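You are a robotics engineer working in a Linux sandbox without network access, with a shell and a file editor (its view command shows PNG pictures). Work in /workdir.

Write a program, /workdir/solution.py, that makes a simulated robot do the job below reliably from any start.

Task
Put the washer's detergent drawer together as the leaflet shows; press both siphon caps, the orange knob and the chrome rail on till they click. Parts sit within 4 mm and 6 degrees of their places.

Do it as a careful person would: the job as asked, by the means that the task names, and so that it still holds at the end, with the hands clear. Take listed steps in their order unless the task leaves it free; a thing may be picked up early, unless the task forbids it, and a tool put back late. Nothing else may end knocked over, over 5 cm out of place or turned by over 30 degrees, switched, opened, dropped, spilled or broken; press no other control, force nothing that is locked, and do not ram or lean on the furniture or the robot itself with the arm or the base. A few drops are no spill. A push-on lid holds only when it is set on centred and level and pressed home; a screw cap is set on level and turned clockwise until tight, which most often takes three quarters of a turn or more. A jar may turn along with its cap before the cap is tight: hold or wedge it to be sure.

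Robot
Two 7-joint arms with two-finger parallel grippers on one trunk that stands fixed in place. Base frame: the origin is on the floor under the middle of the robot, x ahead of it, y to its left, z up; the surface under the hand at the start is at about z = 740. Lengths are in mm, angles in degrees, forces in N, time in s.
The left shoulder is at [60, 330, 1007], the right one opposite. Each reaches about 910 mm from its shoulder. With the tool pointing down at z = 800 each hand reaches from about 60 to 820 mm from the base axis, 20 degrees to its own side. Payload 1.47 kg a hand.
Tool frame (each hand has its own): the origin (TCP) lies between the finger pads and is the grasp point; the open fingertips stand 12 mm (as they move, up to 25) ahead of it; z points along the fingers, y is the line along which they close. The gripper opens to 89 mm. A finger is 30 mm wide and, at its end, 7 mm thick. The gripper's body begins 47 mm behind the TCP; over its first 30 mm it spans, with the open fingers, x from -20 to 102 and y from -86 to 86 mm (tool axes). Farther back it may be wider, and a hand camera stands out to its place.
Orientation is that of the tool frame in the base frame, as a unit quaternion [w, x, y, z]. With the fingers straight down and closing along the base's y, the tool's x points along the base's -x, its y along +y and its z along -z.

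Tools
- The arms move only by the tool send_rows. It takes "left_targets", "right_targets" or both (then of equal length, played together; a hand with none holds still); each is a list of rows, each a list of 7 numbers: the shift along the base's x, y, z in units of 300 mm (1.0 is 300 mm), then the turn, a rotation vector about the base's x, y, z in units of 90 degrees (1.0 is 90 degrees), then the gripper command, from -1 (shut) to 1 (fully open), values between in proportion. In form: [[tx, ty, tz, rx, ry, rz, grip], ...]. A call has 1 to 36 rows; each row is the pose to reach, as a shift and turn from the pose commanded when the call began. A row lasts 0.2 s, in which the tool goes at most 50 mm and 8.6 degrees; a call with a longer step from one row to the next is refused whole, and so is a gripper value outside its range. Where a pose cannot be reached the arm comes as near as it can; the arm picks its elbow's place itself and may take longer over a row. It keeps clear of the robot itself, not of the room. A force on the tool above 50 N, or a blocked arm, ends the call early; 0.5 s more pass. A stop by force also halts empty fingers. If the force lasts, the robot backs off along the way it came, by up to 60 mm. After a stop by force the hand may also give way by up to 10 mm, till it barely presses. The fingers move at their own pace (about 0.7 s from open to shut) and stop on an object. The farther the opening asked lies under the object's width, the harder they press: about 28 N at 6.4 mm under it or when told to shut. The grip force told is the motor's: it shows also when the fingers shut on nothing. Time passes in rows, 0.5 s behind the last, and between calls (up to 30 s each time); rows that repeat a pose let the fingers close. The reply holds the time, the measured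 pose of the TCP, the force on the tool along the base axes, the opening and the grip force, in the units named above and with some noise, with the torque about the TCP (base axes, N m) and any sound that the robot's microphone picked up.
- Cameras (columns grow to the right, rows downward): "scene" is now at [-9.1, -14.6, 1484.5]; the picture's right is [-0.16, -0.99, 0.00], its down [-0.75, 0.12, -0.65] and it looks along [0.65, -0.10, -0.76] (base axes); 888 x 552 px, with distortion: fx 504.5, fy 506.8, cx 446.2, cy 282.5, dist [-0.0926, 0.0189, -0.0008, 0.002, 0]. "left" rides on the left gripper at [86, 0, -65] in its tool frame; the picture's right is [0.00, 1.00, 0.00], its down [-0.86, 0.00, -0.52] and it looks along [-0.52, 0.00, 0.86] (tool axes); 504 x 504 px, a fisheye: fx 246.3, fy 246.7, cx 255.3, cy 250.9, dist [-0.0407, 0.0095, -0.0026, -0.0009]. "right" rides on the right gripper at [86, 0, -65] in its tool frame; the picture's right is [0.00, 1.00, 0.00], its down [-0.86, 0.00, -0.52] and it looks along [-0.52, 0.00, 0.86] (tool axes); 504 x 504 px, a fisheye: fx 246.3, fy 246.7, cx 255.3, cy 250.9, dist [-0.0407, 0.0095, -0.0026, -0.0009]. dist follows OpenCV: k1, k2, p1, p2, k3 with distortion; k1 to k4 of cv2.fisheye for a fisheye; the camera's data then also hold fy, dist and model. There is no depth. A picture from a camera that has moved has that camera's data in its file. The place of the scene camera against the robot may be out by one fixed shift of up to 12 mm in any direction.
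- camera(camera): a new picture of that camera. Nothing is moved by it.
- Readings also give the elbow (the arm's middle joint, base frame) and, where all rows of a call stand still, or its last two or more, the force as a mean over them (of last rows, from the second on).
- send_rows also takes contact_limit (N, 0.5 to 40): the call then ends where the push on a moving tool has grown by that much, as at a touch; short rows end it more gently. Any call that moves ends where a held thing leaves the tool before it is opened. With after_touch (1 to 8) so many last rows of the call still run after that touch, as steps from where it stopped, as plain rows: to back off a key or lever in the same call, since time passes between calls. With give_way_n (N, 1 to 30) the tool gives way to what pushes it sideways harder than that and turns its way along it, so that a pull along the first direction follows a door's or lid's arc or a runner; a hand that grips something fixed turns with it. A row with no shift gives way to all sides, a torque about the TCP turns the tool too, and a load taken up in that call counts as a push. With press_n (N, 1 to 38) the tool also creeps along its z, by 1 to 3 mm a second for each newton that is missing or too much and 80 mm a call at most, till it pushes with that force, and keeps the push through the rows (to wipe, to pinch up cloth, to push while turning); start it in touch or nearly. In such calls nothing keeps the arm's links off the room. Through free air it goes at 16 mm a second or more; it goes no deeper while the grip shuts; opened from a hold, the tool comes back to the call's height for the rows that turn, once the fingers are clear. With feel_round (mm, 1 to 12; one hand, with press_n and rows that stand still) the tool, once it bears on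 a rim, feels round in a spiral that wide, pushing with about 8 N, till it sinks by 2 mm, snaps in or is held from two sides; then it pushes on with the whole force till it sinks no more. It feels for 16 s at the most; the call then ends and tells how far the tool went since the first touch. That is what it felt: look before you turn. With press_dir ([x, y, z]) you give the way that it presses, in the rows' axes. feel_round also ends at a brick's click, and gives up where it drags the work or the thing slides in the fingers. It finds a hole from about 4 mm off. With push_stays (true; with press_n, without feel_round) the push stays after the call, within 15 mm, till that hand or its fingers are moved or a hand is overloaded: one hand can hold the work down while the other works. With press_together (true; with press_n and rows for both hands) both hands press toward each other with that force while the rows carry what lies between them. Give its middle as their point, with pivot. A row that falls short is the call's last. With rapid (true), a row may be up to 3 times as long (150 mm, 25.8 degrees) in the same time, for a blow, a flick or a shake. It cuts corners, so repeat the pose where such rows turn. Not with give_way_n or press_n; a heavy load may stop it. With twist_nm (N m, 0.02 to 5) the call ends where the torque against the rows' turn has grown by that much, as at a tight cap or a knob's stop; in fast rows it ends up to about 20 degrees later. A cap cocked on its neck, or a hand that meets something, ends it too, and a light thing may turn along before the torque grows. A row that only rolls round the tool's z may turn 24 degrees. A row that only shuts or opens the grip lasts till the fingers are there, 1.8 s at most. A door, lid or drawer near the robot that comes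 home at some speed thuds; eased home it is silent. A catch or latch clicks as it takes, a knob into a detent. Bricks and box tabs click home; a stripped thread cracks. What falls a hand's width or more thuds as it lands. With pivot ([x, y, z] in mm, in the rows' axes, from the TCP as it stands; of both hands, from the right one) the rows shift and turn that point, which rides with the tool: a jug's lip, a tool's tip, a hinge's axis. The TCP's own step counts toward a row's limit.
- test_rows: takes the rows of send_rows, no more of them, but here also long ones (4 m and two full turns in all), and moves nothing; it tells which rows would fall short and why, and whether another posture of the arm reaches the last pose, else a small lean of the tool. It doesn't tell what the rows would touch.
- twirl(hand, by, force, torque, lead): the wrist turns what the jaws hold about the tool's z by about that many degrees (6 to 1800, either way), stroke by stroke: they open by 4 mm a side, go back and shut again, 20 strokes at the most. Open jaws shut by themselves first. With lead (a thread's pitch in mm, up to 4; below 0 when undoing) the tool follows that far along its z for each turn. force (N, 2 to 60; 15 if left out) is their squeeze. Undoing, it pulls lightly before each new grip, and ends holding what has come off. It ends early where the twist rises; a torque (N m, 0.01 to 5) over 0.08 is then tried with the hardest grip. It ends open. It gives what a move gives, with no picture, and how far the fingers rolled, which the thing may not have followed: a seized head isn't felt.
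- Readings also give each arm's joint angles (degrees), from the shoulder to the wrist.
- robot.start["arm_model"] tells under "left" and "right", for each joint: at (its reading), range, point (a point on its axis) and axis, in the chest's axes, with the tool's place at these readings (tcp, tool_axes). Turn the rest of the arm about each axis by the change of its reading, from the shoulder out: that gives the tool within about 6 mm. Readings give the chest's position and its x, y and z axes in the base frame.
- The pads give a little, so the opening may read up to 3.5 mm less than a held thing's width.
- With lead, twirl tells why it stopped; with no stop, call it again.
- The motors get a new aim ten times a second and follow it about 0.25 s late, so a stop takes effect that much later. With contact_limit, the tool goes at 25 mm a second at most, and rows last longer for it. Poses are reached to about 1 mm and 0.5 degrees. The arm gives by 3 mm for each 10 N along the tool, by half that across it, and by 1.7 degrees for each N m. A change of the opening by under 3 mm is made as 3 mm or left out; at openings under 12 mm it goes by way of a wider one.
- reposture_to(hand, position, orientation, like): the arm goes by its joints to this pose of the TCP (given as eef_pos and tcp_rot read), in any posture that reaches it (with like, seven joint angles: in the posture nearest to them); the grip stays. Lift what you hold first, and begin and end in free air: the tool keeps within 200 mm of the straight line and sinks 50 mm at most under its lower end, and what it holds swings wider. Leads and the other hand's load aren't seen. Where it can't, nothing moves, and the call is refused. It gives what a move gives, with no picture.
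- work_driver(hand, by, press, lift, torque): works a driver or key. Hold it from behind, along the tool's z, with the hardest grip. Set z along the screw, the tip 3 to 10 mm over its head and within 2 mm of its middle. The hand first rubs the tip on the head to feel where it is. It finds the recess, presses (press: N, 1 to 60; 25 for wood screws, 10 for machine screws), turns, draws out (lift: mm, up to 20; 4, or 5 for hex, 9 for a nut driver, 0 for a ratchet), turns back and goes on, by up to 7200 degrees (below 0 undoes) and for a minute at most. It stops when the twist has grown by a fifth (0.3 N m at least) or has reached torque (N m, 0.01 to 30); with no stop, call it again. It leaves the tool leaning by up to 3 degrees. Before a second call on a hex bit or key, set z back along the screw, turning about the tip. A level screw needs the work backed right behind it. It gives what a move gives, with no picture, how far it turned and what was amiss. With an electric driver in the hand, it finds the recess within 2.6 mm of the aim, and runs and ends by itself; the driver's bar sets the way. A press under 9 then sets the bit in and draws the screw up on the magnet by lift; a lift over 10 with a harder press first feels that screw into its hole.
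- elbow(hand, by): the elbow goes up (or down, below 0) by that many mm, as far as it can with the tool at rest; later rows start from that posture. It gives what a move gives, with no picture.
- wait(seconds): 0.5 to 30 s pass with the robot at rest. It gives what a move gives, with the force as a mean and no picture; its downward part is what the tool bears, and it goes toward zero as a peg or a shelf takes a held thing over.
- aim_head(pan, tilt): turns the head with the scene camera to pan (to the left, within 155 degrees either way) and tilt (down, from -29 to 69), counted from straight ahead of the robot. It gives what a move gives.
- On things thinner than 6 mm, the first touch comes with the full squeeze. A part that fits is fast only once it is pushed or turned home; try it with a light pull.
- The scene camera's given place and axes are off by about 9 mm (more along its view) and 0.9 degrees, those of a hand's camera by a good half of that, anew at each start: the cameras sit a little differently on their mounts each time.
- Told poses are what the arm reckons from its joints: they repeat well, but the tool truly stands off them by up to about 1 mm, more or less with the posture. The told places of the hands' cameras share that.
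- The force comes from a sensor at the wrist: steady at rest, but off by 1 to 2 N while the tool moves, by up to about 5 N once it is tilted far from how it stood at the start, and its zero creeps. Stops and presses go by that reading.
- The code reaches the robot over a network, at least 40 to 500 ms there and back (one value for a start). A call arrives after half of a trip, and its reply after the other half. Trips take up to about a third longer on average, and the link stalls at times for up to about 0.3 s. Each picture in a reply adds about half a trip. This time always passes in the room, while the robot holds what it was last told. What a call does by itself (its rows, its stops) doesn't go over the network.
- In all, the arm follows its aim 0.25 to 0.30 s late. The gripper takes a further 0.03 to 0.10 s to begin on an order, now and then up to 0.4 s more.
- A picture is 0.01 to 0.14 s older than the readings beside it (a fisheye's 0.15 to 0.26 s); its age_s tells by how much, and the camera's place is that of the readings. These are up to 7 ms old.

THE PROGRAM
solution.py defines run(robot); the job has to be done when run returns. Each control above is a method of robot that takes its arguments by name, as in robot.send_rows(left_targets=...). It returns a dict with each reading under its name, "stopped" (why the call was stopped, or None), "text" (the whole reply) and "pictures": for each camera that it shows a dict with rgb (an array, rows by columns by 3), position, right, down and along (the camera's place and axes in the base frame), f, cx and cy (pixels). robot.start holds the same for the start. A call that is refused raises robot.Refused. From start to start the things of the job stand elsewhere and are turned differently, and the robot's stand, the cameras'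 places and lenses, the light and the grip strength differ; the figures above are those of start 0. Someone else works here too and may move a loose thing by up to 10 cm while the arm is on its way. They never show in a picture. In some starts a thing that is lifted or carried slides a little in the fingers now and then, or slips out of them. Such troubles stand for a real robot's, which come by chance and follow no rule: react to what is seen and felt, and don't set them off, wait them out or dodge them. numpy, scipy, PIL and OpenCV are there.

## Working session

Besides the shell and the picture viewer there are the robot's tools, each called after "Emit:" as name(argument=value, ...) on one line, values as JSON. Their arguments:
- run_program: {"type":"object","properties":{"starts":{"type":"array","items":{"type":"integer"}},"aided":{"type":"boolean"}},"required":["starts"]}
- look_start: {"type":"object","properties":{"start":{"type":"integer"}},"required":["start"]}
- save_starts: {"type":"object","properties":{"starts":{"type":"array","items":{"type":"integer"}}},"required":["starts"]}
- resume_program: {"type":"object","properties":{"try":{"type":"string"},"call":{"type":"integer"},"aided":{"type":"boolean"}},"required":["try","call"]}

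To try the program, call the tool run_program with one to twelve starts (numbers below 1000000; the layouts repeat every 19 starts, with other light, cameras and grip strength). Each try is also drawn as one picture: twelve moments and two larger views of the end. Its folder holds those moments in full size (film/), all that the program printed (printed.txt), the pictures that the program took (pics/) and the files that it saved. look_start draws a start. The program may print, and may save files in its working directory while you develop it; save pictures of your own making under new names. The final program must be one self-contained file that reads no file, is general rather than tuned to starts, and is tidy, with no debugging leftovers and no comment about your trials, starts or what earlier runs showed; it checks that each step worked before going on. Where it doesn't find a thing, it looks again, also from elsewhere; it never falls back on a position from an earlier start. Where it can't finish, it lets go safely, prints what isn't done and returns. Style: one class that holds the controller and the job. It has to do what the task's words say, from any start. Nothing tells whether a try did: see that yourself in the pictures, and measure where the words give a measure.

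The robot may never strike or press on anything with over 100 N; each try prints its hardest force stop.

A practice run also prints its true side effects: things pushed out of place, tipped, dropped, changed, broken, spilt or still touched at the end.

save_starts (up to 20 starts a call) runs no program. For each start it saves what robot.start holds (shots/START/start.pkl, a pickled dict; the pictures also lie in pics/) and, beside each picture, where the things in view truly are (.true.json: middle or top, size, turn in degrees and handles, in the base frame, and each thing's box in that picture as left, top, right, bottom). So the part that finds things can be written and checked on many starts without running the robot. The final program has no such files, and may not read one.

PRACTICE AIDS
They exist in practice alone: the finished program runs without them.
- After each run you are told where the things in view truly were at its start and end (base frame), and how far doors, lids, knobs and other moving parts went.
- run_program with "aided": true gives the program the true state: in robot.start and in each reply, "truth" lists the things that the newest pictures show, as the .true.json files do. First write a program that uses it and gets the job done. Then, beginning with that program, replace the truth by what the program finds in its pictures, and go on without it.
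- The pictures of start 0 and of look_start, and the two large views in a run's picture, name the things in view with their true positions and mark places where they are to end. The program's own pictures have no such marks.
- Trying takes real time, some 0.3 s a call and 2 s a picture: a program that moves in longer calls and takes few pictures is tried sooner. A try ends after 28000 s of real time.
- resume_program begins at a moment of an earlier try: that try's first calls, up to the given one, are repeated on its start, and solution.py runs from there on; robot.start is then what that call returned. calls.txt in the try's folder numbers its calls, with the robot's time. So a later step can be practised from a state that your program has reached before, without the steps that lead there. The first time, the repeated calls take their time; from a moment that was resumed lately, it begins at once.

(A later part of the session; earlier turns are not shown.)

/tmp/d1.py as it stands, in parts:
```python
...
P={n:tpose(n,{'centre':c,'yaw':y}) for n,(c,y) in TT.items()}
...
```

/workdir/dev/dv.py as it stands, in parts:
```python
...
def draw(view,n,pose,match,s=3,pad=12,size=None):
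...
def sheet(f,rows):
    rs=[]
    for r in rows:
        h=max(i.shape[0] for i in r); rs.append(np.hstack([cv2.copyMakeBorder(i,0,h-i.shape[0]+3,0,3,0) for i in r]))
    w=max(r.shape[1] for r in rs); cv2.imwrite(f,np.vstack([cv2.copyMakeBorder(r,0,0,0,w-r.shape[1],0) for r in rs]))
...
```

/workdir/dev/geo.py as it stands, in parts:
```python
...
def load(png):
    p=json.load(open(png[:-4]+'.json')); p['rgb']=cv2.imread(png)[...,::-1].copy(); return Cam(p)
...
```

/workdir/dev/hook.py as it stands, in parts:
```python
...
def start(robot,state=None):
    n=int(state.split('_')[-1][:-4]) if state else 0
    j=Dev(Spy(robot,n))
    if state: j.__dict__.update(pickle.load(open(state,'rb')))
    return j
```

View /workdir/runs/012_start5/film.png

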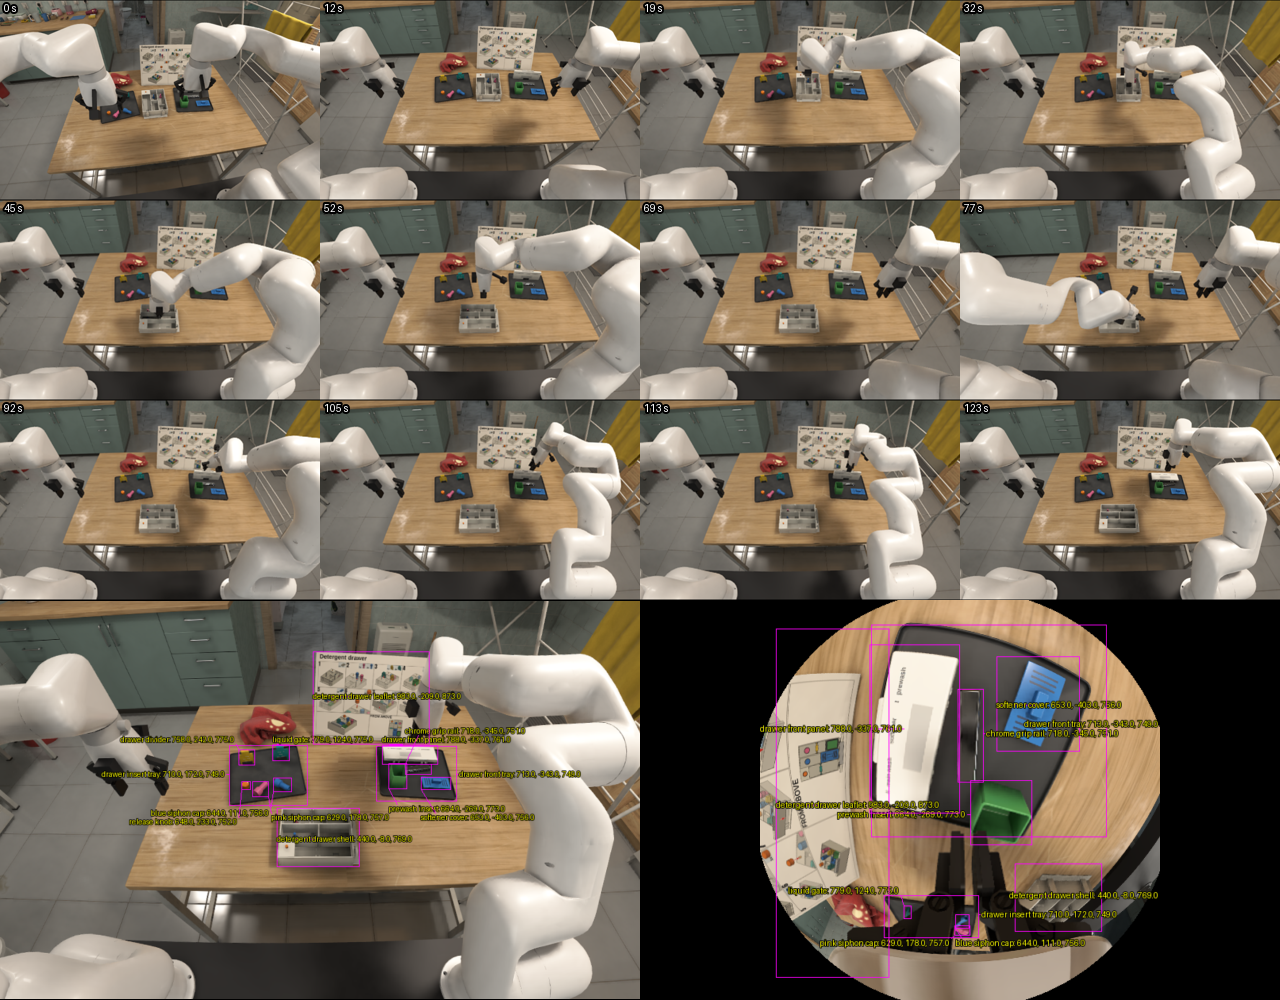

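```bash
cd /workdir
cat dev/kin2.py; python3 - <<'E'
import pickle
s=pickle.load(open('/workdir/shots/0/start.pkl','rb'))
print(list(s.keys()))
for h in ('left','right'):
    m=s['arm_model'][h]; print(h,[j['range'] for j in m['joints']] if 'joints' in m else m)
E
cat > /tmp/d7.py <<'E'
exec(open('/tmp/d1.py').read().split("rows=[]")[0])
rows=[]
for n,V in (('knob',L),('gate',L),('divider',L),('rail',R),('insert',R),('cover',R)):
    V=sorted(V,key=lambda v:length(v.pose[:3,3]-P[n][:3,3]))[:7]
    rows.append([draw(v,n,P[n],None,size=200) for v in V])
sheet('/tmp/s.png',rows)
E
python3 /tmp/d7.py
```

```text
import numpy as np
LO=np.array([-175,-116,-175,-3,-175,-95,-175.]); HI=np.array([175,118,175,181,175,178,175.])
UP=np.array([52.5,0,293.]); FORE=np.array([-77.5,0,342.5]); HAND=np.array([-76,0,247.]); FLIP=np.diag([-1.,-1,1])
def rz(a):
    a=np.asarray(a,float);c,s=np.cos(a),np.sin(a);o=np.zeros_like(a)
    return np.stack([c,-s,o,s,c,o,o,o,o+1],-1).reshape(a.shape+(3,3))
def ry(a):
    a=np.asarray(a,float);c,s=np.cos(a),np.sin(a);o=np.zeros_like(a)
    return np.stack([c,o,s,o,o+1,o,-s,o,c],-1).reshape(a.shape+(3,3))
def shoulder(h): return np.array([60,330. if h=='left' else -330.,1007])
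def sign(h): return np.array([-1,1,-1,1,-1,1,-1.]) if h=='left' else np.ones(7)
def fk(h,q):
    q=np.radians(np.asarray(q,float)*sign(h)); R=rz(q[...,0])@ry(q[...,1])@rz(q[...,2]); e=shoulder(h)+R@UP
    R=R@ry(q[...,3]); w=e+R@FORE; R=R@rz(q[...,4])@ry(q[...,5]); p=w+R@HAND
    return p,R@rz(q[...,6])@FLIP,e,w
def ik(h,p,R,step=2):
    q7=np.radians(np.arange(-174,175,step)); R6=R@FLIP@rz(-q7); d=p-R6@HAND-shoulder(h)
    a,b=np.linalg.norm(UP),np.linalg.norm(FORE)
    with np.errstate(invalid='ignore'):
        q4=np.arccos(((d*d).sum(1)-a*a-b*b)/(2*a*b))+np.arctan2(UP[0],UP[2])-np.arctan2(FORE[0],FORE[2])
        d4=ry(-q4)@UP+FORE; d6=np.einsum('nji,nj->ni',R6,d); out=[]
        for s in (1,-1):
            q6=-np.arctan2(d6[:,0],d6[:,2])+s*np.arccos(d4[:,2]/np.hypot(d6[:,0],d6[:,2]))
            v=np.einsum('nij,nj->ni',ry(q6),d6); q5=np.arctan2(d4[:,1],d4[:,0])-np.arctan2(v[:,1],v[:,0])
            M=R6@ry(-q6)@rz(-q5)@ry(-q4)
            for t in (1,-1):
                out.append(np.stack([np.arctan2(t*M[:,1,2],t*M[:,0,2]),t*np.arccos(M[:,2,2]),np.arctan2(t*M[:,2,1],-t*M[:,2,0]),q4,q5,q6,q7],1))
    q=(np.degrees(np.vstack(out))*sign(h)+180)%360-180
    q=q[~np.isnan(q).any(1)]
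    return q[((q>LO)&(q<HI)).all(1)]
def margin(q): return np.minimum(q-LO,HI-q).min(-1)
def best(h,p,R,near=None):
    q=ik(h,p,R)
    if not len(q): return None
    _,_,e,w=fk(h,q); side=1 if h=='left' else -1
    c=-np.minimum(margin(q),45)+np.maximum(0,1150-e[:,2])*.2+np.maximum(0,250-side*e[:,1])*.2+np.maximum(0,40-q[:,3])
    c+=0.05*np.abs(q[:,[0,2,4]]).sum(1)
    if near is not None: c+=.05*np.abs(q-near).sum(1)
    return q[np.argmin(c)]
['stopped', 'text', 'time', 'left_eef_pos', 'left_tcp_rot', 'left_force', 'left_moment', 'left_finger_gap', 'left_gripper_force', 'left_joint angles', 'left_elbow', 'right_eef_pos', 'right_tcp_rot', 'right_force', 'right_moment', 'right_finger_gap', 'right_gripper_force', 'right_joint angles', 'right_elbow', 'chest position', 'chest axes', 'head pan, tilt', 'pictures', 'arm_model']
left {'at': [89.27, -29.68, -65.58, 120.63, -27.9, 74.48, -145.08], 'range': [[-175.0, 175.0], [-116.0, 118.0], [-175.0, 175.0], [-3.0, 181.0], [-175.0, 175.0], [-95.0, 178.0], [-175.0, 175.0]], 'point': [[60.0, 330.0, 0.0], [60.0, 330.0, 0.0], [58.2, 475.1, 254.6], [106.2, 456.8, 265.3], [412.7, 287.3, 240.0], [412.7, 287.3, 240.0], [475.1, 243.8, 143.1]], 'axis': [[0.0, 0.0, -1.0], [0.9999, 0.0127, 0.0], [0.0063, -0.4951, -0.8688], [0.4033, 0.7963, -0.4508], [-0.7906, 0.5513, 0.2665], [0.5721, 0.8202, 0.0002], [-0.001, 0.0004, 1.0]], 'slides': [False, False, False, False, False, False, False], 'tcp': [475.2, 243.7, -6.7], 'tool_axes': [[-1.0, -0.0004, -0.001], [-0.0004, 1.0, -0.0004], [0.001, -0.0004, -1.0]]}
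right {'at': [-71.5, 29.64, 99.74, 113.45, -30.5, 74.34, -141.28], 'range': [[-175.0, 175.0], [-116.0, 118.0], [-175.0, 175.0], [-3.0, 181.0], [-175.0, 175.0], [-95.0, 178.0], [-175.0, 175.0]], 'point': [[60.0, -330.0, 0.0], [60.0, -330.0, 0.0], [106.0, -467.4, 254.6], [152.6, -443.7, 259.0], [448.8, -257.1, 231.3], [448.8, -257.1, 231.3], [508.3, -209.6, 134.3]], 'axis': [[0.0, 0.0, 1.0], [0.9483, 0.3173, 0.0], [0.157, -0.4691, 0.8691], [-0.4323, 0.7586, 0.4875], [0.7522, 0.6015, -0.2691], [-0.6249, 0.7807, -0.0015], [0.0016, -0.0007, -1.0]], 'slides': [False, False, False, False, False, False, False], 'tcp': [508.5, -209.7, -15.5], 'tool_axes': [[-1.0, 0.0008, -0.0016], [0.0008, 1.0, -0.0007], [0.0016, -0.0007, -1.0]]}
```

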